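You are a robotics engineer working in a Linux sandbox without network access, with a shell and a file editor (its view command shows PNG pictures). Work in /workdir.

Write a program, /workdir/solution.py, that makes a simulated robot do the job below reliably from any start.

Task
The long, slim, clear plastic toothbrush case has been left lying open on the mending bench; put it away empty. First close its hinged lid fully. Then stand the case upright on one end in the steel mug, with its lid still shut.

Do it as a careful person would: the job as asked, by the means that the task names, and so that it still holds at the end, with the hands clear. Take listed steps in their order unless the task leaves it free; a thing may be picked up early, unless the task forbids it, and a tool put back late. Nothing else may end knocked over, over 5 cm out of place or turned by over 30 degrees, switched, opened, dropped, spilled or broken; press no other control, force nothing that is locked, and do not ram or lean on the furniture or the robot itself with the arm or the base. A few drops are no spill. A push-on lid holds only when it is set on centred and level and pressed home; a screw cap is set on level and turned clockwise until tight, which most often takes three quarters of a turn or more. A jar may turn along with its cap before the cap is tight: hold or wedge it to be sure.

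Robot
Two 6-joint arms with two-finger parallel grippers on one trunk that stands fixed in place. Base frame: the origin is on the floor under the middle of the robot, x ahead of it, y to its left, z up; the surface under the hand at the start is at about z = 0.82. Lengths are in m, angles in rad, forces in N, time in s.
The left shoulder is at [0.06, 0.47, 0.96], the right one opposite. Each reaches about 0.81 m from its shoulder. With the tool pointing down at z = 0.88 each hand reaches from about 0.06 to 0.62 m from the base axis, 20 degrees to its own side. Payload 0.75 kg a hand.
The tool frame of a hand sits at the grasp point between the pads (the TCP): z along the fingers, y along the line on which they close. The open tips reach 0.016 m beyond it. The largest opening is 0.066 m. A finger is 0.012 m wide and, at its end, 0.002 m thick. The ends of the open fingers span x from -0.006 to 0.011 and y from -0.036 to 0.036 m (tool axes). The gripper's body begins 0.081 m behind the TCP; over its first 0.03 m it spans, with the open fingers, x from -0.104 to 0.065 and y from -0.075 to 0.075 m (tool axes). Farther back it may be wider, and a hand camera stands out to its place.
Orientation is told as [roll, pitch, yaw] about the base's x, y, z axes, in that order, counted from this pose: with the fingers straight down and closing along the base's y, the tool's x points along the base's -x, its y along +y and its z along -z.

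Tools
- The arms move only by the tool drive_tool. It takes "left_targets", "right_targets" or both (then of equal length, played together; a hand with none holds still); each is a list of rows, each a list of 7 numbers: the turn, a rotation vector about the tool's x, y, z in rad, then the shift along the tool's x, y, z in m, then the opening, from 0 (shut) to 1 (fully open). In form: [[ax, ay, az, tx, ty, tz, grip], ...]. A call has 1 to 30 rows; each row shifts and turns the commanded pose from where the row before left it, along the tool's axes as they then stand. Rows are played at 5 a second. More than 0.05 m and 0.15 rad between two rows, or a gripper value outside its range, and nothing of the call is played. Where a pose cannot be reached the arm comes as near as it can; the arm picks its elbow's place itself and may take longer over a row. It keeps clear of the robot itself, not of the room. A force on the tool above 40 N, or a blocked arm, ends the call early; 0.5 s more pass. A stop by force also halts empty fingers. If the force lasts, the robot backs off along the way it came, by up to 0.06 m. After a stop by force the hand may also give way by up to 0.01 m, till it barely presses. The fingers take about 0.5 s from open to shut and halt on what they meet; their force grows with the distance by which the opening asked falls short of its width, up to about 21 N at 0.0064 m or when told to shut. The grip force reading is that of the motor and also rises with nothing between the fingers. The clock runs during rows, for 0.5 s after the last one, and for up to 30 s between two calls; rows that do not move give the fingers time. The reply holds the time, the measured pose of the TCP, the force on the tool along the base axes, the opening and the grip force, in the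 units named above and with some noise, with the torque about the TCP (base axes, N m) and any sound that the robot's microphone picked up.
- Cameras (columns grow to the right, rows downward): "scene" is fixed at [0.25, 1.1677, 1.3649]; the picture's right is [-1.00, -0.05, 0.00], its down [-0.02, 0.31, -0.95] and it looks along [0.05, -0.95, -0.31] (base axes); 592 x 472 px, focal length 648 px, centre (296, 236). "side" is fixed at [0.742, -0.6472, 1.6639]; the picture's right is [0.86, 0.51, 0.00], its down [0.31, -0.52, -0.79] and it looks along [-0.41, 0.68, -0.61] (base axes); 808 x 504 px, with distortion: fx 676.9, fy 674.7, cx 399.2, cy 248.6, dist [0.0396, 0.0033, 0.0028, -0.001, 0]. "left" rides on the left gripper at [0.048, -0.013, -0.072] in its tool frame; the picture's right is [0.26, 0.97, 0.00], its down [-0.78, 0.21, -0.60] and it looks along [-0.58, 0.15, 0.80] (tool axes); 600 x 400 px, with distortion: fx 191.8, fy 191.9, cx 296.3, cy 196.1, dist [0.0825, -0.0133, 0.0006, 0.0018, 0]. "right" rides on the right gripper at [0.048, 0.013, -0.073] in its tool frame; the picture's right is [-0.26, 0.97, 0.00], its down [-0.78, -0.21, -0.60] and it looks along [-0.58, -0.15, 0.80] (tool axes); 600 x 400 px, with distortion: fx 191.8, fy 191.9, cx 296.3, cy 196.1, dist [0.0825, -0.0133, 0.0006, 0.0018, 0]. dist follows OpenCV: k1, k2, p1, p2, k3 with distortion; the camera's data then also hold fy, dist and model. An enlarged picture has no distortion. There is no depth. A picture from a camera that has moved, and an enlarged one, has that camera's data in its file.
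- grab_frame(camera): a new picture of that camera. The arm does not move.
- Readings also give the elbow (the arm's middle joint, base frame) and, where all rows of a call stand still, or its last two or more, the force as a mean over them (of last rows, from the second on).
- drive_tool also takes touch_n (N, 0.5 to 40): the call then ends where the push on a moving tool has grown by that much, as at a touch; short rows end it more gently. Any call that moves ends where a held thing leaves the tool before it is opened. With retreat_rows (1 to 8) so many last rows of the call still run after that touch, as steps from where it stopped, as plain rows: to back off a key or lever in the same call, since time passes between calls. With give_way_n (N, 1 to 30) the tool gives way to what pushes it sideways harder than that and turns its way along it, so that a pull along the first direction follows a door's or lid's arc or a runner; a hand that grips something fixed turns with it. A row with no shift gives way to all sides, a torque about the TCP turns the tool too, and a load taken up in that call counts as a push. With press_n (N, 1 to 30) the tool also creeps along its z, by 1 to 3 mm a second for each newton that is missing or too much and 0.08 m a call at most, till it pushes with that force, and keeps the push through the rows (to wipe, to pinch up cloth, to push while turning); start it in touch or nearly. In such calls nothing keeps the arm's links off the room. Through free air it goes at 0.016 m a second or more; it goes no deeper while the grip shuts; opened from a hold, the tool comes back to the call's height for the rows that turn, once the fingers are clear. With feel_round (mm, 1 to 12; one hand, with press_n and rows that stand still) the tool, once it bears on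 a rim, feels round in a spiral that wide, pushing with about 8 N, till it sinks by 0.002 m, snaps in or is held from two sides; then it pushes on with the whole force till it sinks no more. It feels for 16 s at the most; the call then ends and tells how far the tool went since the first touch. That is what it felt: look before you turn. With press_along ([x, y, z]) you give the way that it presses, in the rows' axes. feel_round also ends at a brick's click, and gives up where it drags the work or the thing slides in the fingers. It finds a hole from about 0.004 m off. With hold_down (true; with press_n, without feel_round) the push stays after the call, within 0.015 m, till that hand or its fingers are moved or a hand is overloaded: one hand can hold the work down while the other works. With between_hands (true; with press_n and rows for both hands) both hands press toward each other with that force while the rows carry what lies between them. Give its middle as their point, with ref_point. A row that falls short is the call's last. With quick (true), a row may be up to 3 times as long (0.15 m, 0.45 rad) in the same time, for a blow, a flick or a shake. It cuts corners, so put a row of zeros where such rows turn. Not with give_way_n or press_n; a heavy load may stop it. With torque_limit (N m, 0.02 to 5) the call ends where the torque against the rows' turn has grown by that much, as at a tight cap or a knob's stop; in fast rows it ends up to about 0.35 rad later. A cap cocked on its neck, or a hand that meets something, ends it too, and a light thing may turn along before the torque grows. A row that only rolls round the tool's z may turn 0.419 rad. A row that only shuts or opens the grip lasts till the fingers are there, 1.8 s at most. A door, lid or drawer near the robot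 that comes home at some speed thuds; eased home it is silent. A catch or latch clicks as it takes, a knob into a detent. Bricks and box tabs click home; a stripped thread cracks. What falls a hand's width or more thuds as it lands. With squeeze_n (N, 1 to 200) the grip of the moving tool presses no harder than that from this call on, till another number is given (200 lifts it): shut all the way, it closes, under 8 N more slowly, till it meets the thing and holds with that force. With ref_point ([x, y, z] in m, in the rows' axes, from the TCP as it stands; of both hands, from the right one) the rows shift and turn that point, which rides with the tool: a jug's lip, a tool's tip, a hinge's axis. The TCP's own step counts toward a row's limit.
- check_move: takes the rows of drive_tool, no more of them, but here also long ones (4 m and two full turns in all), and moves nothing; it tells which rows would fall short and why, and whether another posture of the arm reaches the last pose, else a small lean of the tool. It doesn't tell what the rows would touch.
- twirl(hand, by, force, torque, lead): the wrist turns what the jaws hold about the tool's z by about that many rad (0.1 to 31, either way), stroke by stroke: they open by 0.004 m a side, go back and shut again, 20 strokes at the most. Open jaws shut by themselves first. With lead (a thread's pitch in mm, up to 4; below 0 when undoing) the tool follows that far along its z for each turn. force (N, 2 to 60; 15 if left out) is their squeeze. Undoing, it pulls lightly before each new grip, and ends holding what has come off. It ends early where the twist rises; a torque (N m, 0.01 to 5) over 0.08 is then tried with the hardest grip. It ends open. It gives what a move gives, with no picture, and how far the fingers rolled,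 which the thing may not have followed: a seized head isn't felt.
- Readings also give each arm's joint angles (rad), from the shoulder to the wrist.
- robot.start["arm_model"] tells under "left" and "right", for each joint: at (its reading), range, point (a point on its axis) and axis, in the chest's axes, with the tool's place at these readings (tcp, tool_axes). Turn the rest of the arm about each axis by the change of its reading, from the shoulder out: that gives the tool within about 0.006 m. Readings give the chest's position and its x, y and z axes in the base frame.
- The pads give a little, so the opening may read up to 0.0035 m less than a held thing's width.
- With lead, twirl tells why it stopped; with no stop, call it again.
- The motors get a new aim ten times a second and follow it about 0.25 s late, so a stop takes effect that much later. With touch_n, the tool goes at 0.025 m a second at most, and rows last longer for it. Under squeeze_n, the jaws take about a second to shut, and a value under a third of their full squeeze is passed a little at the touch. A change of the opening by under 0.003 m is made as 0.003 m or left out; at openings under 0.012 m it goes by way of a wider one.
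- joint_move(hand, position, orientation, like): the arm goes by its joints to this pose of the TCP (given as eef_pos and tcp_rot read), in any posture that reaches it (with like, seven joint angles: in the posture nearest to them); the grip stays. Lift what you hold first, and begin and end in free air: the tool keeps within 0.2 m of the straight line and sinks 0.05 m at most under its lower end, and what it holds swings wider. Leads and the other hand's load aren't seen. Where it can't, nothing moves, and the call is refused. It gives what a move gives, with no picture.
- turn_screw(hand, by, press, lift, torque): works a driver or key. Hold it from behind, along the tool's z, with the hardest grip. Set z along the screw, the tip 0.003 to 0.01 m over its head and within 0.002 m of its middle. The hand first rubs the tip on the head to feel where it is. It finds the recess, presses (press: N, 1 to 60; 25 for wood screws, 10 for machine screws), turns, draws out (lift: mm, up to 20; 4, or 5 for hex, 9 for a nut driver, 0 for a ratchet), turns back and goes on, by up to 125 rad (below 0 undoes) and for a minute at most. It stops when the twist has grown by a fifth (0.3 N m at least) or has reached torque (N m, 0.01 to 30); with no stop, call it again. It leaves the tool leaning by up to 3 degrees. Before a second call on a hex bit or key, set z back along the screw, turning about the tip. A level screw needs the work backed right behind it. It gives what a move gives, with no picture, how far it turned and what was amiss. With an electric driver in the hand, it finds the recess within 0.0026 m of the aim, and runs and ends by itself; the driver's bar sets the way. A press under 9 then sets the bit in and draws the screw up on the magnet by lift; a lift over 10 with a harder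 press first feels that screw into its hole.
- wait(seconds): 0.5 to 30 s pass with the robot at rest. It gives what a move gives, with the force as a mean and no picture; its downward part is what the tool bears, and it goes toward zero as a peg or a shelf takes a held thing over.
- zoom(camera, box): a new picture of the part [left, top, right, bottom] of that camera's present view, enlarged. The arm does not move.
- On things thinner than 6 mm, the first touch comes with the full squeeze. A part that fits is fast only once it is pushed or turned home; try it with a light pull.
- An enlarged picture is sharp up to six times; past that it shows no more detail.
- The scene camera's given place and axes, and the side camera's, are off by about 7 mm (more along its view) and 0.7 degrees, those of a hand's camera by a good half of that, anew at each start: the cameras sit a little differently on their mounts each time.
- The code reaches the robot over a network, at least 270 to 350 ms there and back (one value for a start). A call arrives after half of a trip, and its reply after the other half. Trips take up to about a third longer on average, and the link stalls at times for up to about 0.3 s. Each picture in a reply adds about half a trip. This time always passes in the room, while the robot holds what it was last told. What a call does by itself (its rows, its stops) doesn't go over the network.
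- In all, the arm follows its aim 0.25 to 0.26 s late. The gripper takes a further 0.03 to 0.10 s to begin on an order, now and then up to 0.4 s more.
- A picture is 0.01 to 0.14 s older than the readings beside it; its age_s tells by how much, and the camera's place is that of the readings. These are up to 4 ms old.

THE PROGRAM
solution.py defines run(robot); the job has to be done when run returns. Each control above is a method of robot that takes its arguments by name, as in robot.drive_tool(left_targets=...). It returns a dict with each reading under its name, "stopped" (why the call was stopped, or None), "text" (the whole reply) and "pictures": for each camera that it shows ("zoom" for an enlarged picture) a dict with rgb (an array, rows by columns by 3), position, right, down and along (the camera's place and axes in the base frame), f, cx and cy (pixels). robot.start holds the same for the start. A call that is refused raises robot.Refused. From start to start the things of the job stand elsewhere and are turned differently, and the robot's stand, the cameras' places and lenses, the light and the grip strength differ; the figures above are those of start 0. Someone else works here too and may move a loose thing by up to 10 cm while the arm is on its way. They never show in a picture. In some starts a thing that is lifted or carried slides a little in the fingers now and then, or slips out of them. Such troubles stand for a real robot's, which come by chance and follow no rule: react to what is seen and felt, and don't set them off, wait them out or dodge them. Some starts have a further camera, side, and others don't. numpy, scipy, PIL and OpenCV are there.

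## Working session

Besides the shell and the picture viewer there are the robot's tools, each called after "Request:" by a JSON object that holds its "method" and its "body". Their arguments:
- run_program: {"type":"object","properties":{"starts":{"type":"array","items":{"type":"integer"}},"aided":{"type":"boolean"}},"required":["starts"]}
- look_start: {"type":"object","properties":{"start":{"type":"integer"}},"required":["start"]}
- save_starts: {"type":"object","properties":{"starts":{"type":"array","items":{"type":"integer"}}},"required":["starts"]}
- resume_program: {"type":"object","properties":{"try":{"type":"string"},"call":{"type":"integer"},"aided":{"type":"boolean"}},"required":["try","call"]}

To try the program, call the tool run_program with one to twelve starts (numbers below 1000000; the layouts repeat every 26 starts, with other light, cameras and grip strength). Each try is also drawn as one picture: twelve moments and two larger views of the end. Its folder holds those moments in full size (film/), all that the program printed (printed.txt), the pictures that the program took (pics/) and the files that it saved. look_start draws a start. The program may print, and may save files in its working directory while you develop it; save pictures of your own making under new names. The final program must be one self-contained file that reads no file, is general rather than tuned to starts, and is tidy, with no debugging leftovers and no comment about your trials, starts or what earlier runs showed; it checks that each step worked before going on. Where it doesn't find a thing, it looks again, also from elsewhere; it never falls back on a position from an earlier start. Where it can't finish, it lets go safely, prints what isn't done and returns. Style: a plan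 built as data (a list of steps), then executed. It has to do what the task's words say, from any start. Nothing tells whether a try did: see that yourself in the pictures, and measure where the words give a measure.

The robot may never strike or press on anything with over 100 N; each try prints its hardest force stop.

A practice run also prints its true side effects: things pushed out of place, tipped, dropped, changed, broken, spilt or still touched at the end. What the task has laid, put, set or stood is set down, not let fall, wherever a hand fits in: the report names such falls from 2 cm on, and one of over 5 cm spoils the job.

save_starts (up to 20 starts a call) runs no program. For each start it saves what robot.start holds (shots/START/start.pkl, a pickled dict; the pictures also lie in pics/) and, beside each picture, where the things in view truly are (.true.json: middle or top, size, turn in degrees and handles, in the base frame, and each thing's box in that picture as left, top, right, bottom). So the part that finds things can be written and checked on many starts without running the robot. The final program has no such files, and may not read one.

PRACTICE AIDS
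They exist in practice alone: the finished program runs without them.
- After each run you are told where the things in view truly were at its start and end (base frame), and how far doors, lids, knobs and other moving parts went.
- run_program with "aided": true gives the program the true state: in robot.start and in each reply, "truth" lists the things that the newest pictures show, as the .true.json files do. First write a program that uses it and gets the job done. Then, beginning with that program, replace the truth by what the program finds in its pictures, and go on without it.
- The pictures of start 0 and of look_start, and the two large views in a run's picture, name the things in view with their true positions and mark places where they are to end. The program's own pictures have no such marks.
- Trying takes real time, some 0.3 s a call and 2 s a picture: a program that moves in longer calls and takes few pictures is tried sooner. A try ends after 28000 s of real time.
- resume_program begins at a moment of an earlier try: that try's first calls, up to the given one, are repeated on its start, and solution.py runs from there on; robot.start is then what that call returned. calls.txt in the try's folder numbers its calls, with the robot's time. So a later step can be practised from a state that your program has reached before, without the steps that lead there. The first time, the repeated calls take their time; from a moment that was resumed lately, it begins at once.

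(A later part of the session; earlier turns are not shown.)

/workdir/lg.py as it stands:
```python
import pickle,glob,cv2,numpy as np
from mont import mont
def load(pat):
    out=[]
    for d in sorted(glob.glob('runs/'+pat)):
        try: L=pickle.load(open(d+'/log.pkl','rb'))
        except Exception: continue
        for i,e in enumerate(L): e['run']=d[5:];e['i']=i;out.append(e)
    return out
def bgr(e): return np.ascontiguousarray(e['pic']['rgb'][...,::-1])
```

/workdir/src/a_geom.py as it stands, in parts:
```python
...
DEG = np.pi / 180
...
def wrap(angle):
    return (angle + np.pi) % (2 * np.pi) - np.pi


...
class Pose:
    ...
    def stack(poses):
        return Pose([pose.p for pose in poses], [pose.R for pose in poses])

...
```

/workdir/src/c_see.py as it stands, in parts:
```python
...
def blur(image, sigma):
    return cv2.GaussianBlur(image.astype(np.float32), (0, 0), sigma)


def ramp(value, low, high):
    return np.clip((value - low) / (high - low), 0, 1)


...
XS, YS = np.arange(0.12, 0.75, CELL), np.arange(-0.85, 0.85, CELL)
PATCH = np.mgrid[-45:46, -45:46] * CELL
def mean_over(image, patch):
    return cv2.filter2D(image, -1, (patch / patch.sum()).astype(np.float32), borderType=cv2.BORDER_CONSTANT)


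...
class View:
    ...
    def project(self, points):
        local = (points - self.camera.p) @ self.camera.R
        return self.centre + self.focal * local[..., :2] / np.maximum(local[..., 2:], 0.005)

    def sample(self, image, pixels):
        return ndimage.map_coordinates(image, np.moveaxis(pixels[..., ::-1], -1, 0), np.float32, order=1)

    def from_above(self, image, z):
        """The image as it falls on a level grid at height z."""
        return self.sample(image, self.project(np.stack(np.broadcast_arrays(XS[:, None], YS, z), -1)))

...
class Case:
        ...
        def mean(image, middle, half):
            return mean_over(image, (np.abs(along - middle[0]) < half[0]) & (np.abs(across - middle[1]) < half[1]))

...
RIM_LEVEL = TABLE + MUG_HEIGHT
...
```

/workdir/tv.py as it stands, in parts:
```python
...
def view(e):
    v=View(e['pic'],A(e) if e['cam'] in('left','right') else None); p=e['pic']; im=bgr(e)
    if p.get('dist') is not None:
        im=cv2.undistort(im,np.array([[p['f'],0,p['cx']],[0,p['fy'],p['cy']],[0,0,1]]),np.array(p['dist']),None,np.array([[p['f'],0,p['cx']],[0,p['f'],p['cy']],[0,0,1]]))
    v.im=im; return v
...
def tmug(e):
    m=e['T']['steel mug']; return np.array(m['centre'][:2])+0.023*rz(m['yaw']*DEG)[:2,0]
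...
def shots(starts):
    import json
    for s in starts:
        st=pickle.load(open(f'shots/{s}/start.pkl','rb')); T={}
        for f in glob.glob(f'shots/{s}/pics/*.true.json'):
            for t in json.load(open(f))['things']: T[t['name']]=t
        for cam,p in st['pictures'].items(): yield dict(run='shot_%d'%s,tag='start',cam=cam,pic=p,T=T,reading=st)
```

View /workdir/v/a.png

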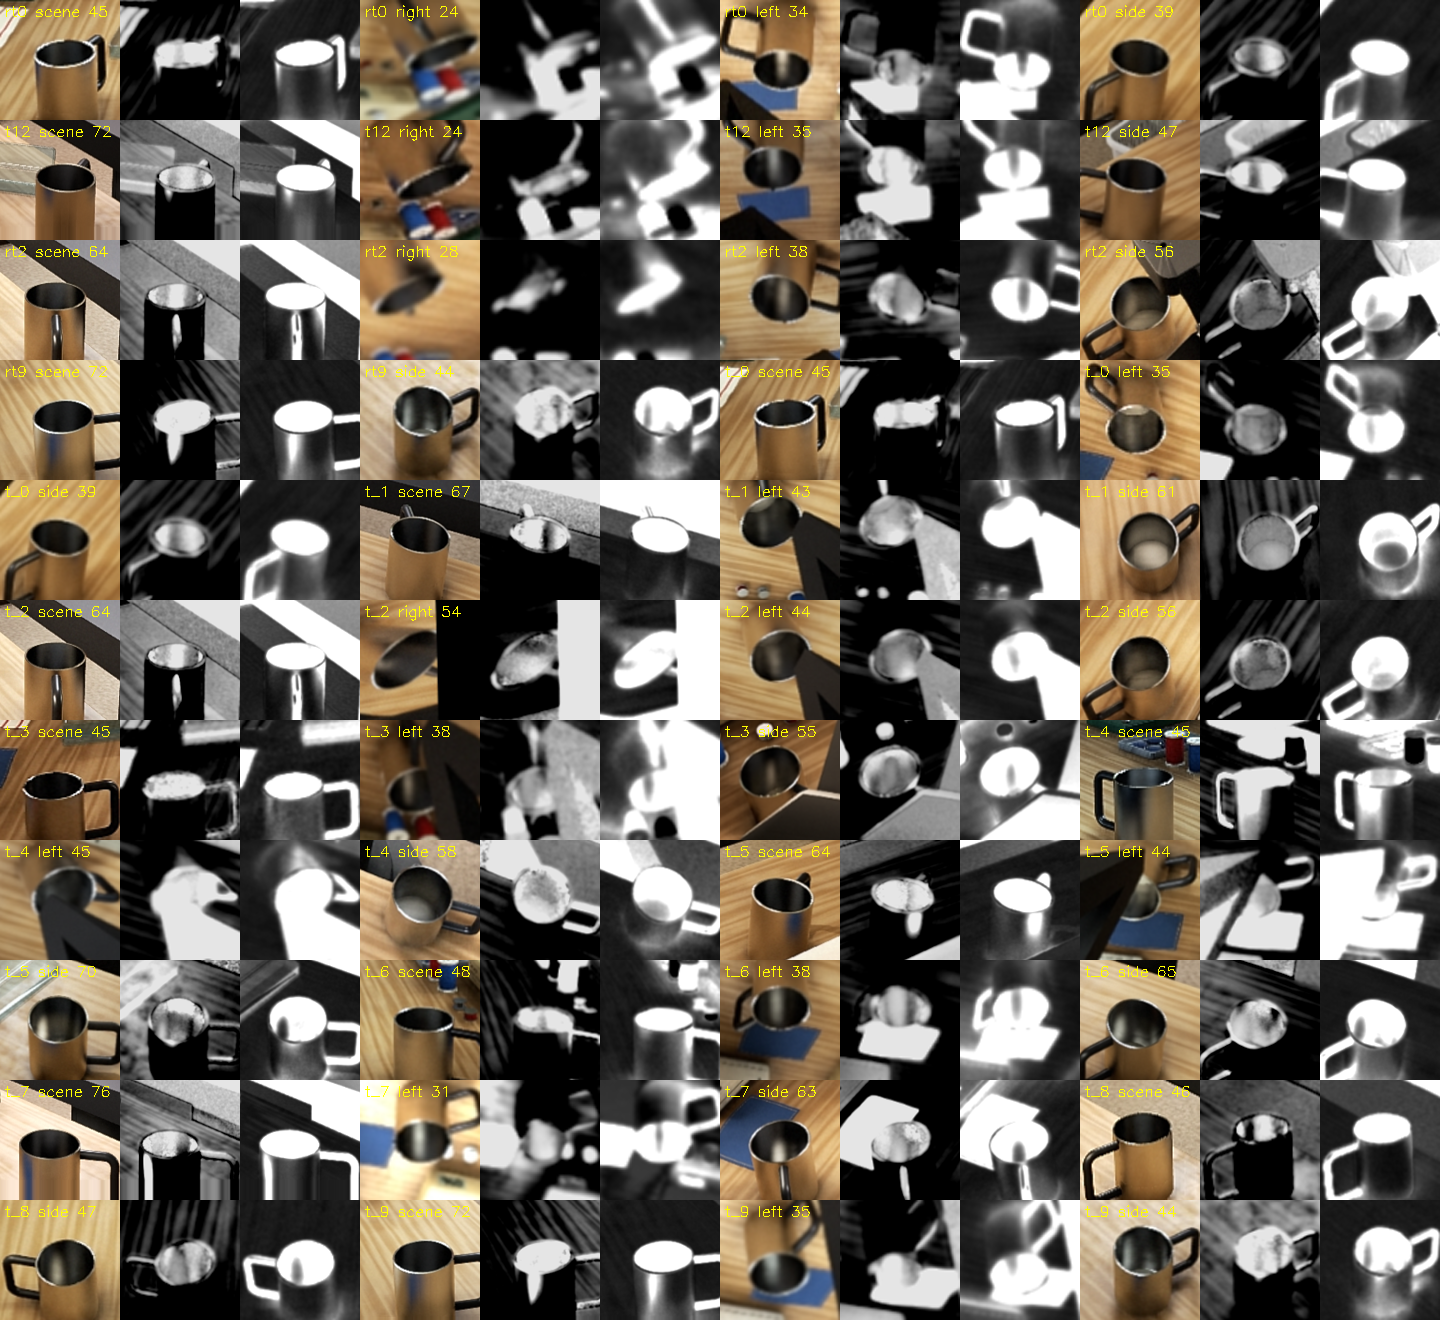

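```bash
cd /workdir; cat > t2.py <<'E'
from tv import *
def dark(v):
    L=np.log(blur(v.im,0.7)+8).max(-1); return -L
def mouths(v,img,k):
    d,seen=v.from_above(img,RIM_LEVEL),v.from_above(v.seen,RIM_LEVEL)
    P=PATCH[:,28:-28,28:-28]; r=np.hypot(*P); a=np.arctan2(P[1],P[0]); tot=0;n=0
    for c in np.arange(12)*30*DEG:
        s=np.abs(wrap(a-c))<15*DEG; i,o=s&(r>0.02)&(r<0.031),s&(r>0.038)&(r<0.045)
        ok=mean_over(seen,i|o)>0.95
        tot=tot+ok*np.clip((mean_over(d,i)-mean_over(d,o))/k,-0.5,1); n=n+ok
    return tot/np.maximum(n,10)*((XS>0.25)&(XS<0.62))[:,None]
from collections import defaultdict
G=defaultdict(list)
for e in load('011_*')+list(shots(range(0,26))):
    if e['tag'] in('survey','start'): G[e['run']].append(e)
for run,E in G.items():
    out=[];F=0
    for e in E:
        v=view(e); m=tmug(e); S=mouths(v,dark(v),0.5)
        near=np.hypot(XS[:,None]-m[0],YS-m[1])<0.045
        out.append('%s %.2f/%.2f'%(e['cam'][:2],S[near].max(),S[~near].max()))
        F=F+blur(ndimage.maximum_filter(ramp(S,0.4,1),11 if e['cam'] in('left','right') else 7),2)
    i,j=np.unravel_index(F.argmax(),F.shape)
    print(run,' '.join(out),'=> %.2f/%.2f'%(F[near].max(),F[np.hypot(XS[:,None]-m[0],YS-m[1])>0.06].max()),np.round(1000*(np.array([XS[i],YS[j]])-m)))
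E
time python t2.py
```

```text
011_start0 sc 1.00/0.90 ri 0.94/0.71 le 1.00/0.69 si 1.00/0.83 => 3.13/0.83 [ 3. -3.]
011_start12 sc 1.00/0.82 ri 1.00/0.73 le 0.92/0.89 si 1.00/0.81 => 3.62/0.87 [-10.  10.]
011_start2 sc 0.94/0.88 ri 0.92/0.73 le 0.99/0.72 si 0.72/1.00 => 3.17/1.29 [ 1. -7.]
011_start9 sc 1.00/0.79 ri 0.38/0.74 le 0.16/0.78 si 0.99/0.88 => 1.95/1.07 [-12. -10.]
shot_0 sc 1.00/0.96 ri 0.11/0.83 le 0.99/0.65 si 1.00/0.84 => 2.61/0.92 [ 6. -6.]
shot_1 sc 0.98/0.79 ri 0.10/0.79 le 0.88/0.65 si 0.70/0.86 => 2.06/0.86 [-5. -7.]
shot_2 sc 0.93/0.88 ri 0.50/0.73 le 0.90/0.64 si 0.90/0.97 => 2.64/1.13 [-2. -7.]
shot_3 sc 1.00/0.97 ri 0.10/0.55 le 0.67/0.76 si 1.00/0.93 => 2.37/1.18 [14.  9.]
shot_4 sc 0.71/0.77 ri 0.00/0.86 le 0.81/0.68 si 0.97/0.77 => 1.79/0.77 [-16.   6.]
shot_5 sc 1.00/0.82 ri 0.00/0.53 le 0.52/0.69 si 0.97/0.80 => 1.89/0.91 [-7.  1.]
shot_6 sc 1.00/0.72 ri 0.00/0.77 le 0.90/0.73 si 0.92/0.86 => 2.61/1.17 [-3.  1.]
shot_7 sc 1.00/0.64 ri 0.00/0.76 le 1.00/0.68 si 0.88/0.80 => 2.73/0.84 [4. 1.]
shot_8 sc 1.00/0.81 ri 0.00/0.71 le 0.00/0.85 si 1.00/0.92 => 1.84/1.26 [-12.  -7.]
shot_9 sc 1.00/0.82 ri 0.30/0.64 le 0.97/0.75 si 0.99/0.87 => 2.19/1.19 [ 0. -7.]
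shot_10 sc 1.00/0.88 ri 0.53/0.66 le 0.95/0.63 si 0.93/0.80 => 2.01/1.26 [ 6. -2.]
shot_11 sc 1.00/0.81 ri 0.00/0.60 le 0.01/0.78 si 0.97/0.87 => 0.98/0.94 [-25. -26.]
shot_12 sc 1.00/0.82 ri 0.44/0.84 le 0.93/0.71 si 1.00/0.80 => 2.90/0.82 [-7.  1.]
shot_13 sc 0.99/0.84 ri 0.10/0.72 le 0.00/0.66 si 1.00/0.79 => 1.91/0.73 [-4. -2.]
shot_14 sc 0.94/0.78 ri 0.00/0.56 le 0.76/0.64 si 0.57/0.82 => 1.43/1.22 [13.  1.]
shot_15 sc 0.76/0.73 ri 0.00/0.67 le 0.84/0.80 si 0.75/0.79 => 1.40/0.67 [ 10. -18.]
shot_16 sc 1.00/0.74 ri 0.00/0.86 le 0.82/0.69 si 0.72/0.71 => 2.17/0.76 [-2. -4.]
shot_17 sc 0.92/0.80 ri 0.28/0.75 le 1.00/0.78 si 1.00/0.77 => 2.70/1.02 [-2. -2.]
shot_18 sc 1.00/0.94 ri 0.00/0.86 le 0.47/0.64 si 1.00/0.89 => 2.06/0.90 [-16. -11.]
shot_19 sc 0.83/0.70 ri 0.00/0.59 le 0.70/0.79 si 0.92/0.76 => 1.26/0.74 [12. 10.]
shot_20 sc 1.00/0.81 ri 0.00/0.63 le 1.00/0.83 si 0.92/0.80 => 2.20/0.89 [-6. -0.]
shot_21 sc 1.00/0.69 ri 0.97/0.76 le 0.00/0.72 si 0.79/0.79 => 2.02/1.00 [-11.  -6.]
shot_22 sc 1.00/0.71 ri 0.00/0.66 le 0.54/0.66 si 1.00/1.00 => 2.00/0.99 [ 9. -0.]
shot_23 sc 0.97/0.77 ri 0.02/0.82 le 0.60/0.62 si 0.93/1.00 => 2.08/0.98 [ 6. -3.]
shot_24 sc 0.98/0.81 ri 0.00/0.50 le 1.00/0.68 si 0.97/0.92 => 2.37/0.85 [-0.  3.]
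shot_25 sc 1.00/0.75 ri 0.22/0.67 le 0.00/0.67 si 0.91/0.90 => 1.79/1.16 [-8.  3.]
real	0m32.046s
user	0m29.085s
sys	0m1.240s
```

```bash
cd /workdir; python - <<'E'
s=open('t2.py').read()
s=s.replace("    return tot/np.maximum(n,10)","""    L=np.log(blur(v.im,0.7)+8); warm=ramp(L[...,2]-L[...,0],0.2,0.4)*ramp(L[...,2],np.log(50),np.log(80))*v.seen
    wall=np.mean([mean_over(v.from_above(warm,RIM_LEVEL-0.06),r<0.012)],0)
    away=np.hypot(XS[:,None]-v.camera.p[0],YS-v.camera.p[1])/(v.camera.p[2]-RIM_LEVEL)
    ring=(r>0.038)&(r<0.045); W=mean_over(v.from_above(warm,RIM_LEVEL),ring)/np.maximum(mean_over(seen,ring),0.5)
    blue=mean_over(v.from_above(ramp(L[...,2]-L[...,0],-0.15,-0.4),RIM_LEVEL),r<0.028)
    return ramp(W,0.2,0.6)*(1-blue)*tot/np.maximum(n,10)""")
open('t2.py','w').write(s)
E
time python t2.py
```

```text
011_start0 sc 1.00/0.74 ri 0.93/0.70 le 0.98/0.68 si 1.00/0.62 => 3.05/0.56 [ 3. -3.]
011_start12 sc 0.74/0.73 ri 1.00/0.64 le 0.91/0.77 si 1.00/0.57 => 3.15/0.61 [-10.  10.]
011_start2 sc 0.38/0.69 ri 0.92/0.65 le 0.99/0.72 si 0.72/0.81 => 2.30/1.15 [ 1. -7.]
011_start9 sc 1.00/0.74 ri 0.38/0.63 le 0.16/0.78 si 0.50/0.71 => 1.04/0.63 [-9. -7.]
shot_0 sc 1.00/0.73 ri 0.11/0.50 le 0.99/0.65 si 1.00/0.63 => 2.61/0.54 [ 6. -6.]
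shot_1 sc 0.76/0.31 ri 0.03/0.59 le 0.88/0.64 si 0.70/0.65 => 1.68/0.40 [-5. -7.]
shot_2 sc 0.40/0.69 ri 0.50/0.60 le 0.90/0.55 si 0.90/0.81 => 1.81/0.66 [-5. -1.]
shot_3 sc 1.00/0.78 ri 0.00/0.53 le 0.67/0.76 si 1.00/0.93 => 2.37/1.17 [14.  9.]
shot_4 sc 0.45/0.67 ri 0.00/0.63 le 0.81/0.56 si 0.76/0.68 => 1.25/0.44 [-10.  -0.]
shot_5 sc 1.00/0.56 ri 0.00/0.52 le 0.41/0.69 si 0.65/0.58 => 1.37/0.48 [-1.  4.]
shot_6 sc 1.00/0.67 ri 0.00/0.70 le 0.90/0.55 si 0.92/0.81 => 2.59/0.72 [-3.  1.]
shot_7 sc 0.27/0.29 ri 0.00/0.55 le 0.99/0.68 si 0.80/0.78 => 1.62/0.62 [-5.  4.]
shot_8 sc 0.80/0.76 ri 0.00/0.71 le 0.00/0.60 si 1.00/0.80 => 1.44/0.60 [-12.  -7.]
shot_9 sc 1.00/0.75 ri 0.20/0.64 le 0.92/0.55 si 0.50/0.69 => 1.59/0.56 [ 6. -4.]
shot_10 sc 1.00/0.66 ri 0.53/0.66 le 0.95/0.63 si 0.73/0.72 => 1.62/0.53 [ 9. -5.]
shot_11 sc 0.30/0.81 ri 0.00/0.50 le 0.01/0.70 si 0.97/0.68 => 0.93/0.67 [8. 7.]
shot_12 sc 0.74/0.72 ri 0.44/0.70 le 0.93/0.71 si 1.00/0.57 => 2.44/0.81 [-10.   1.]
shot_13 sc 0.32/0.84 ri 0.08/0.72 le 0.00/0.54 si 1.00/0.74 => 0.99/0.73 [-10.  -2.]
shot_14 sc 0.94/0.78 ri 0.00/0.54 le 0.76/0.53 si 0.29/0.61 => 1.43/0.61 [13.  1.]
shot_15 sc 0.16/0.34 ri 0.00/0.48 le 0.84/0.80 si 0.75/0.64 => 1.28/0.67 [ -2. -12.]
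shot_16 sc 1.00/0.60 ri 0.00/0.68 le 0.82/0.69 si 0.72/0.69 => 2.17/0.48 [-2. -4.]
shot_17 sc 0.18/0.54 ri 0.18/0.73 le 1.00/0.70 si 1.00/0.71 => 1.91/0.65 [-5.  1.]
shot_18 sc 1.00/0.77 ri 0.00/0.65 le 0.47/0.59 si 1.00/0.89 => 1.97/0.79 [-13. -14.]
shot_19 sc 0.26/0.70 ri 0.00/0.52 le 0.70/0.79 si 0.92/0.46 => 1.14/0.65 [-3. -5.]
shot_20 sc 1.00/0.71 ri 0.00/0.57 le 1.00/0.83 si 0.92/0.77 => 1.87/0.80 [-9. -0.]
shot_21 sc 0.53/0.61 ri 0.97/0.76 le 0.00/0.61 si 0.79/0.68 => 1.17/0.70 [-11.  -6.]
shot_22 sc 0.99/0.55 ri 0.00/0.58 le 0.31/0.57 si 1.00/0.78 => 1.95/0.63 [ 9. -0.]
shot_23 sc 0.86/0.77 ri 0.01/0.68 le 0.60/0.55 si 0.93/1.00 => 1.88/0.98 [ 6. -3.]
shot_24 sc 0.28/0.41 ri 0.00/0.50 le 1.00/0.67 si 0.97/0.72 => 1.58/0.52 [-0. -6.]
shot_25 sc 0.50/0.73 ri 0.17/0.67 le 0.00/0.58 si 0.91/0.62 => 0.95/0.55 [-8. -0.]
real	0m40.729s
user	0m35.838s
sys	0m1.234s
```

```bash
cd /workdir; cat > t2.py <<'E'
from tv import *
def circles(v,xs,ys,z,sig=1.0,g0=0.06):
    px=v.project(np.stack(np.broadcast_arrays(xs[:,None],ys,z),-1)); cell=xs[1]-xs[0]
    L=np.log(blur(v.im,0.6)+8)
    seen=cv2.erode(v.sample(v.seen,px),np.ones((5,5)))>0.9
    G=sum((lambda g:(g[0]+1j*g[1])**2)(np.gradient(blur(v.sample(L[...,k],px),sig))) for k in range(3))/3
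    W=G/(np.abs(G)+g0**2)*seen
    n=int(0.04/cell); d=(np.arange(-n,n+1)[:,None]+1j*np.arange(-n,n+1))*cell
    ring=np.exp(-0.5*((np.abs(d)-0.034)/max(0.0012,0.6*cell))**2); ring/=ring.sum(); K=ring*np.exp(2j*np.angle(d))
    f=lambda a,k: cv2.filter2D(a.astype(np.float32),-1,k.astype(np.float32),borderType=cv2.BORDER_CONSTANT)
    return (f(W.real,K.real)+f(W.imag,K.imag))/np.maximum(f(seen,ring),0.7)
if __name__=='__main__':
  from collections import defaultdict
  G=defaultdict(list)
  for e in load('011_*')+list(shots(range(0,26))):
    if e['tag'] in('survey','start'): G[e['run']].append(e)
  for run,E in G.items():
    out=[];F=0
    for e in E:
        v=view(e); m=tmug(e); S=circles(v,XS,YS,RIM_LEVEL,0.5,0.1)*((XS>0.25)&(XS<0.62))[:,None]
        near=np.hypot(XS[:,None]-m[0],YS-m[1])<0.045
        out.append('%s %.2f/%.2f'%(e['cam'][:2],S[near].max(),S[~near].max()))
        F=F+blur(ndimage.maximum_filter(ramp(S,0.25,0.7),11 if e['cam'] in('left','right') else 7),2)
    i,j=np.unravel_index(F.argmax(),F.shape)
    print(run,' '.join(out),'=> %.2f/%.2f'%(F[near].max(),F[np.hypot(XS[:,None]-m[0],YS-m[1])>0.06].max()),np.round(1000*(np.array([XS[i],YS[j]])-m)))
  for e in load('011_*'):
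    if e['tag'] in('hover','hover2','down'):
        v=view(e);m=tmug(e);xs,ys=(m[k]+np.arange(-.15,.15,.001) for k in(0,1))
        for dz in(-.015,0,.015):
            S=circles(v,xs,ys,RIM_LEVEL+dz,1,0.03);i,j=np.unravel_index(S.argmax(),S.shape)
            print(e['run'],e['tag'],dz,'%.2f/%.2f'%(S.max(),S[np.hypot(xs[:,None]-xs[i],ys-ys[j])>0.012].max()),i-150,j-150)
E
time python t2.py
```

```text
011_start0 sc 0.76/0.39 ri 0.41/0.34 le 0.76/0.43 si 0.82/0.50 => 2.57/0.52 [ 3. -6.]
011_start12 sc 0.84/0.52 ri 0.53/0.38 le 0.74/0.51 si 0.74/0.37 => 3.32/0.76 [-10.   4.]
011_start2 sc 0.78/0.40 ri 0.43/0.34 le 0.76/0.38 si 0.57/0.37 => 2.59/0.30 [-2. -7.]
011_start9 sc 0.85/0.47 ri 0.20/0.32 le 0.01/0.32 si 0.71/0.37 => 1.90/0.48 [-9. -7.]
shot_0 sc 0.74/0.41 ri 0.05/0.42 le 0.71/0.35 si 0.79/0.49 => 2.50/0.51 [ 3. -6.]
shot_1 sc 0.73/0.31 ri 0.05/0.42 le 0.67/0.37 si 0.77/0.41 => 2.60/0.37 [-11.  -4.]
shot_2 sc 0.77/0.39 ri 0.27/0.51 le 0.75/0.37 si 0.69/0.42 => 2.62/0.67 [-2. -4.]
shot_3 sc 0.71/0.54 ri 0.01/0.43 le 0.53/0.40 si 0.77/0.43 => 2.34/0.69 [14.  9.]
shot_4 sc 0.47/0.42 ri 0.00/0.45 le 0.59/0.37 si 0.70/0.44 => 1.92/0.44 [-1. -0.]
shot_5 sc 0.80/0.33 ri 0.00/0.36 le 0.34/0.36 si 0.74/0.36 => 1.86/0.25 [-4.  1.]
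shot_6 sc 0.75/0.45 ri 0.00/0.47 le 0.49/0.33 si 0.75/0.36 => 2.19/0.50 [ 3. -2.]
shot_7 sc 0.89/0.43 ri 0.00/0.40 le 0.60/0.37 si 0.68/0.40 => 2.48/0.48 [7. 1.]
shot_8 sc 0.88/0.33 ri 0.00/0.45 le 0.00/0.58 si 0.75/0.41 => 1.37/0.72 [-12.  -7.]
shot_9 sc 0.86/0.49 ri 0.17/0.54 le 0.70/0.52 si 0.71/0.37 => 1.97/0.65 [-6. -4.]
shot_10 sc 0.77/0.50 ri 0.43/0.42 le 0.76/0.44 si 0.67/0.42 => 2.06/0.53 [ 3. -5.]
shot_11 sc 0.78/0.66 ri 0.00/0.40 le 0.00/0.48 si 0.68/0.46 => 1.05/0.56 [-34. -29.]
shot_12 sc 0.84/0.53 ri 0.38/0.41 le 0.74/0.39 si 0.75/0.37 => 3.06/0.58 [-7.  1.]
shot_13 sc 0.66/0.35 ri 0.08/0.37 le 0.00/0.60 si 0.70/0.36 => 1.78/0.78 [-1. -2.]
shot_14 sc 0.65/0.33 ri 0.00/0.34 le 0.72/0.40 si 0.63/0.43 => 2.26/0.38 [4. 1.]
shot_15 sc 0.76/0.32 ri 0.00/0.32 le 0.82/0.50 si 0.69/0.47 => 2.34/0.55 [7. 0.]
shot_16 sc 0.80/0.37 ri 0.00/0.41 le 0.55/0.53 si 0.71/0.35 => 2.47/0.63 [ 1. -4.]
shot_17 sc 0.78/0.35 ri 0.13/0.49 le 0.77/0.42 si 0.71/0.43 => 2.79/0.53 [-8.  1.]
shot_18 sc 0.86/0.55 ri 0.02/0.43 le 0.35/0.39 si 0.79/0.34 => 1.97/0.61 [-13.  -8.]
shot_19 sc 0.68/0.36 ri 0.00/0.37 le 0.44/0.38 si 0.67/0.39 => 1.68/0.30 [9. 4.]
shot_20 sc 0.76/0.45 ri 0.00/0.41 le 0.84/0.45 si 0.69/0.35 => 1.84/0.44 [ -9. -12.]
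shot_21 sc 0.65/0.37 ri 0.55/0.39 le 0.00/0.46 si 0.71/0.42 => 1.57/0.47 [-5.  0.]
shot_22 sc 0.51/0.38 ri 0.00/0.56 le 0.33/0.49 si 0.77/0.49 => 1.43/0.68 [ 9. -3.]
shot_23 sc 0.69/0.35 ri 0.00/0.50 le 0.39/0.50 si 0.73/0.39 => 2.13/0.56 [ 3. -6.]
shot_24 sc 0.74/0.35 ri 0.00/0.41 le 0.76/0.34 si 0.77/0.42 => 2.62/0.37 [-0. -0.]
shot_25 sc 0.53/0.44 ri 0.11/0.36 le 0.00/0.67 si 0.67/0.35 => 1.30/0.93 [-2. -0.]
011_start12 hover -0.015 0.58/0.32 -9 6
011_start12 hover 0 0.64/0.29 -13 7
011_start12 hover 0.015 0.46/0.30 -18 8
011_start12 hover2 -0.015 0.56/0.30 -9 6
011_start12 hover2 0 0.54/0.26 -12 7
011_start12 hover2 0.015 0.36/0.28 -17 9
011_start12 down -0.015 0.52/0.26 -6 4
011_start12 down 0 0.52/0.27 -11 7
011_start12 down 0.015 0.34/0.33 -16 9
011_start9 hover -0.015 0.34/0.31 12 -15
011_start9 hover 0 0.45/0.28 7 -12
011_start9 hover 0.015 0.44/0.29 5 -8
011_start9 hover2 -0.015 0.37/0.28 11 -17
011_start9 hover2 0 0.46/0.30 5 -13
011_start9 hover2 0.015 0.47/0.33 4 -9
011_start9 down -0.015 0.37/0.28 7 -11
011_start9 down 0 0.51/0.30 5 -13
011_start9 down 0.015 0.47/0.31 3 -10
real	0m11.938s
user	0m9.590s
sys	0m1.370s
```

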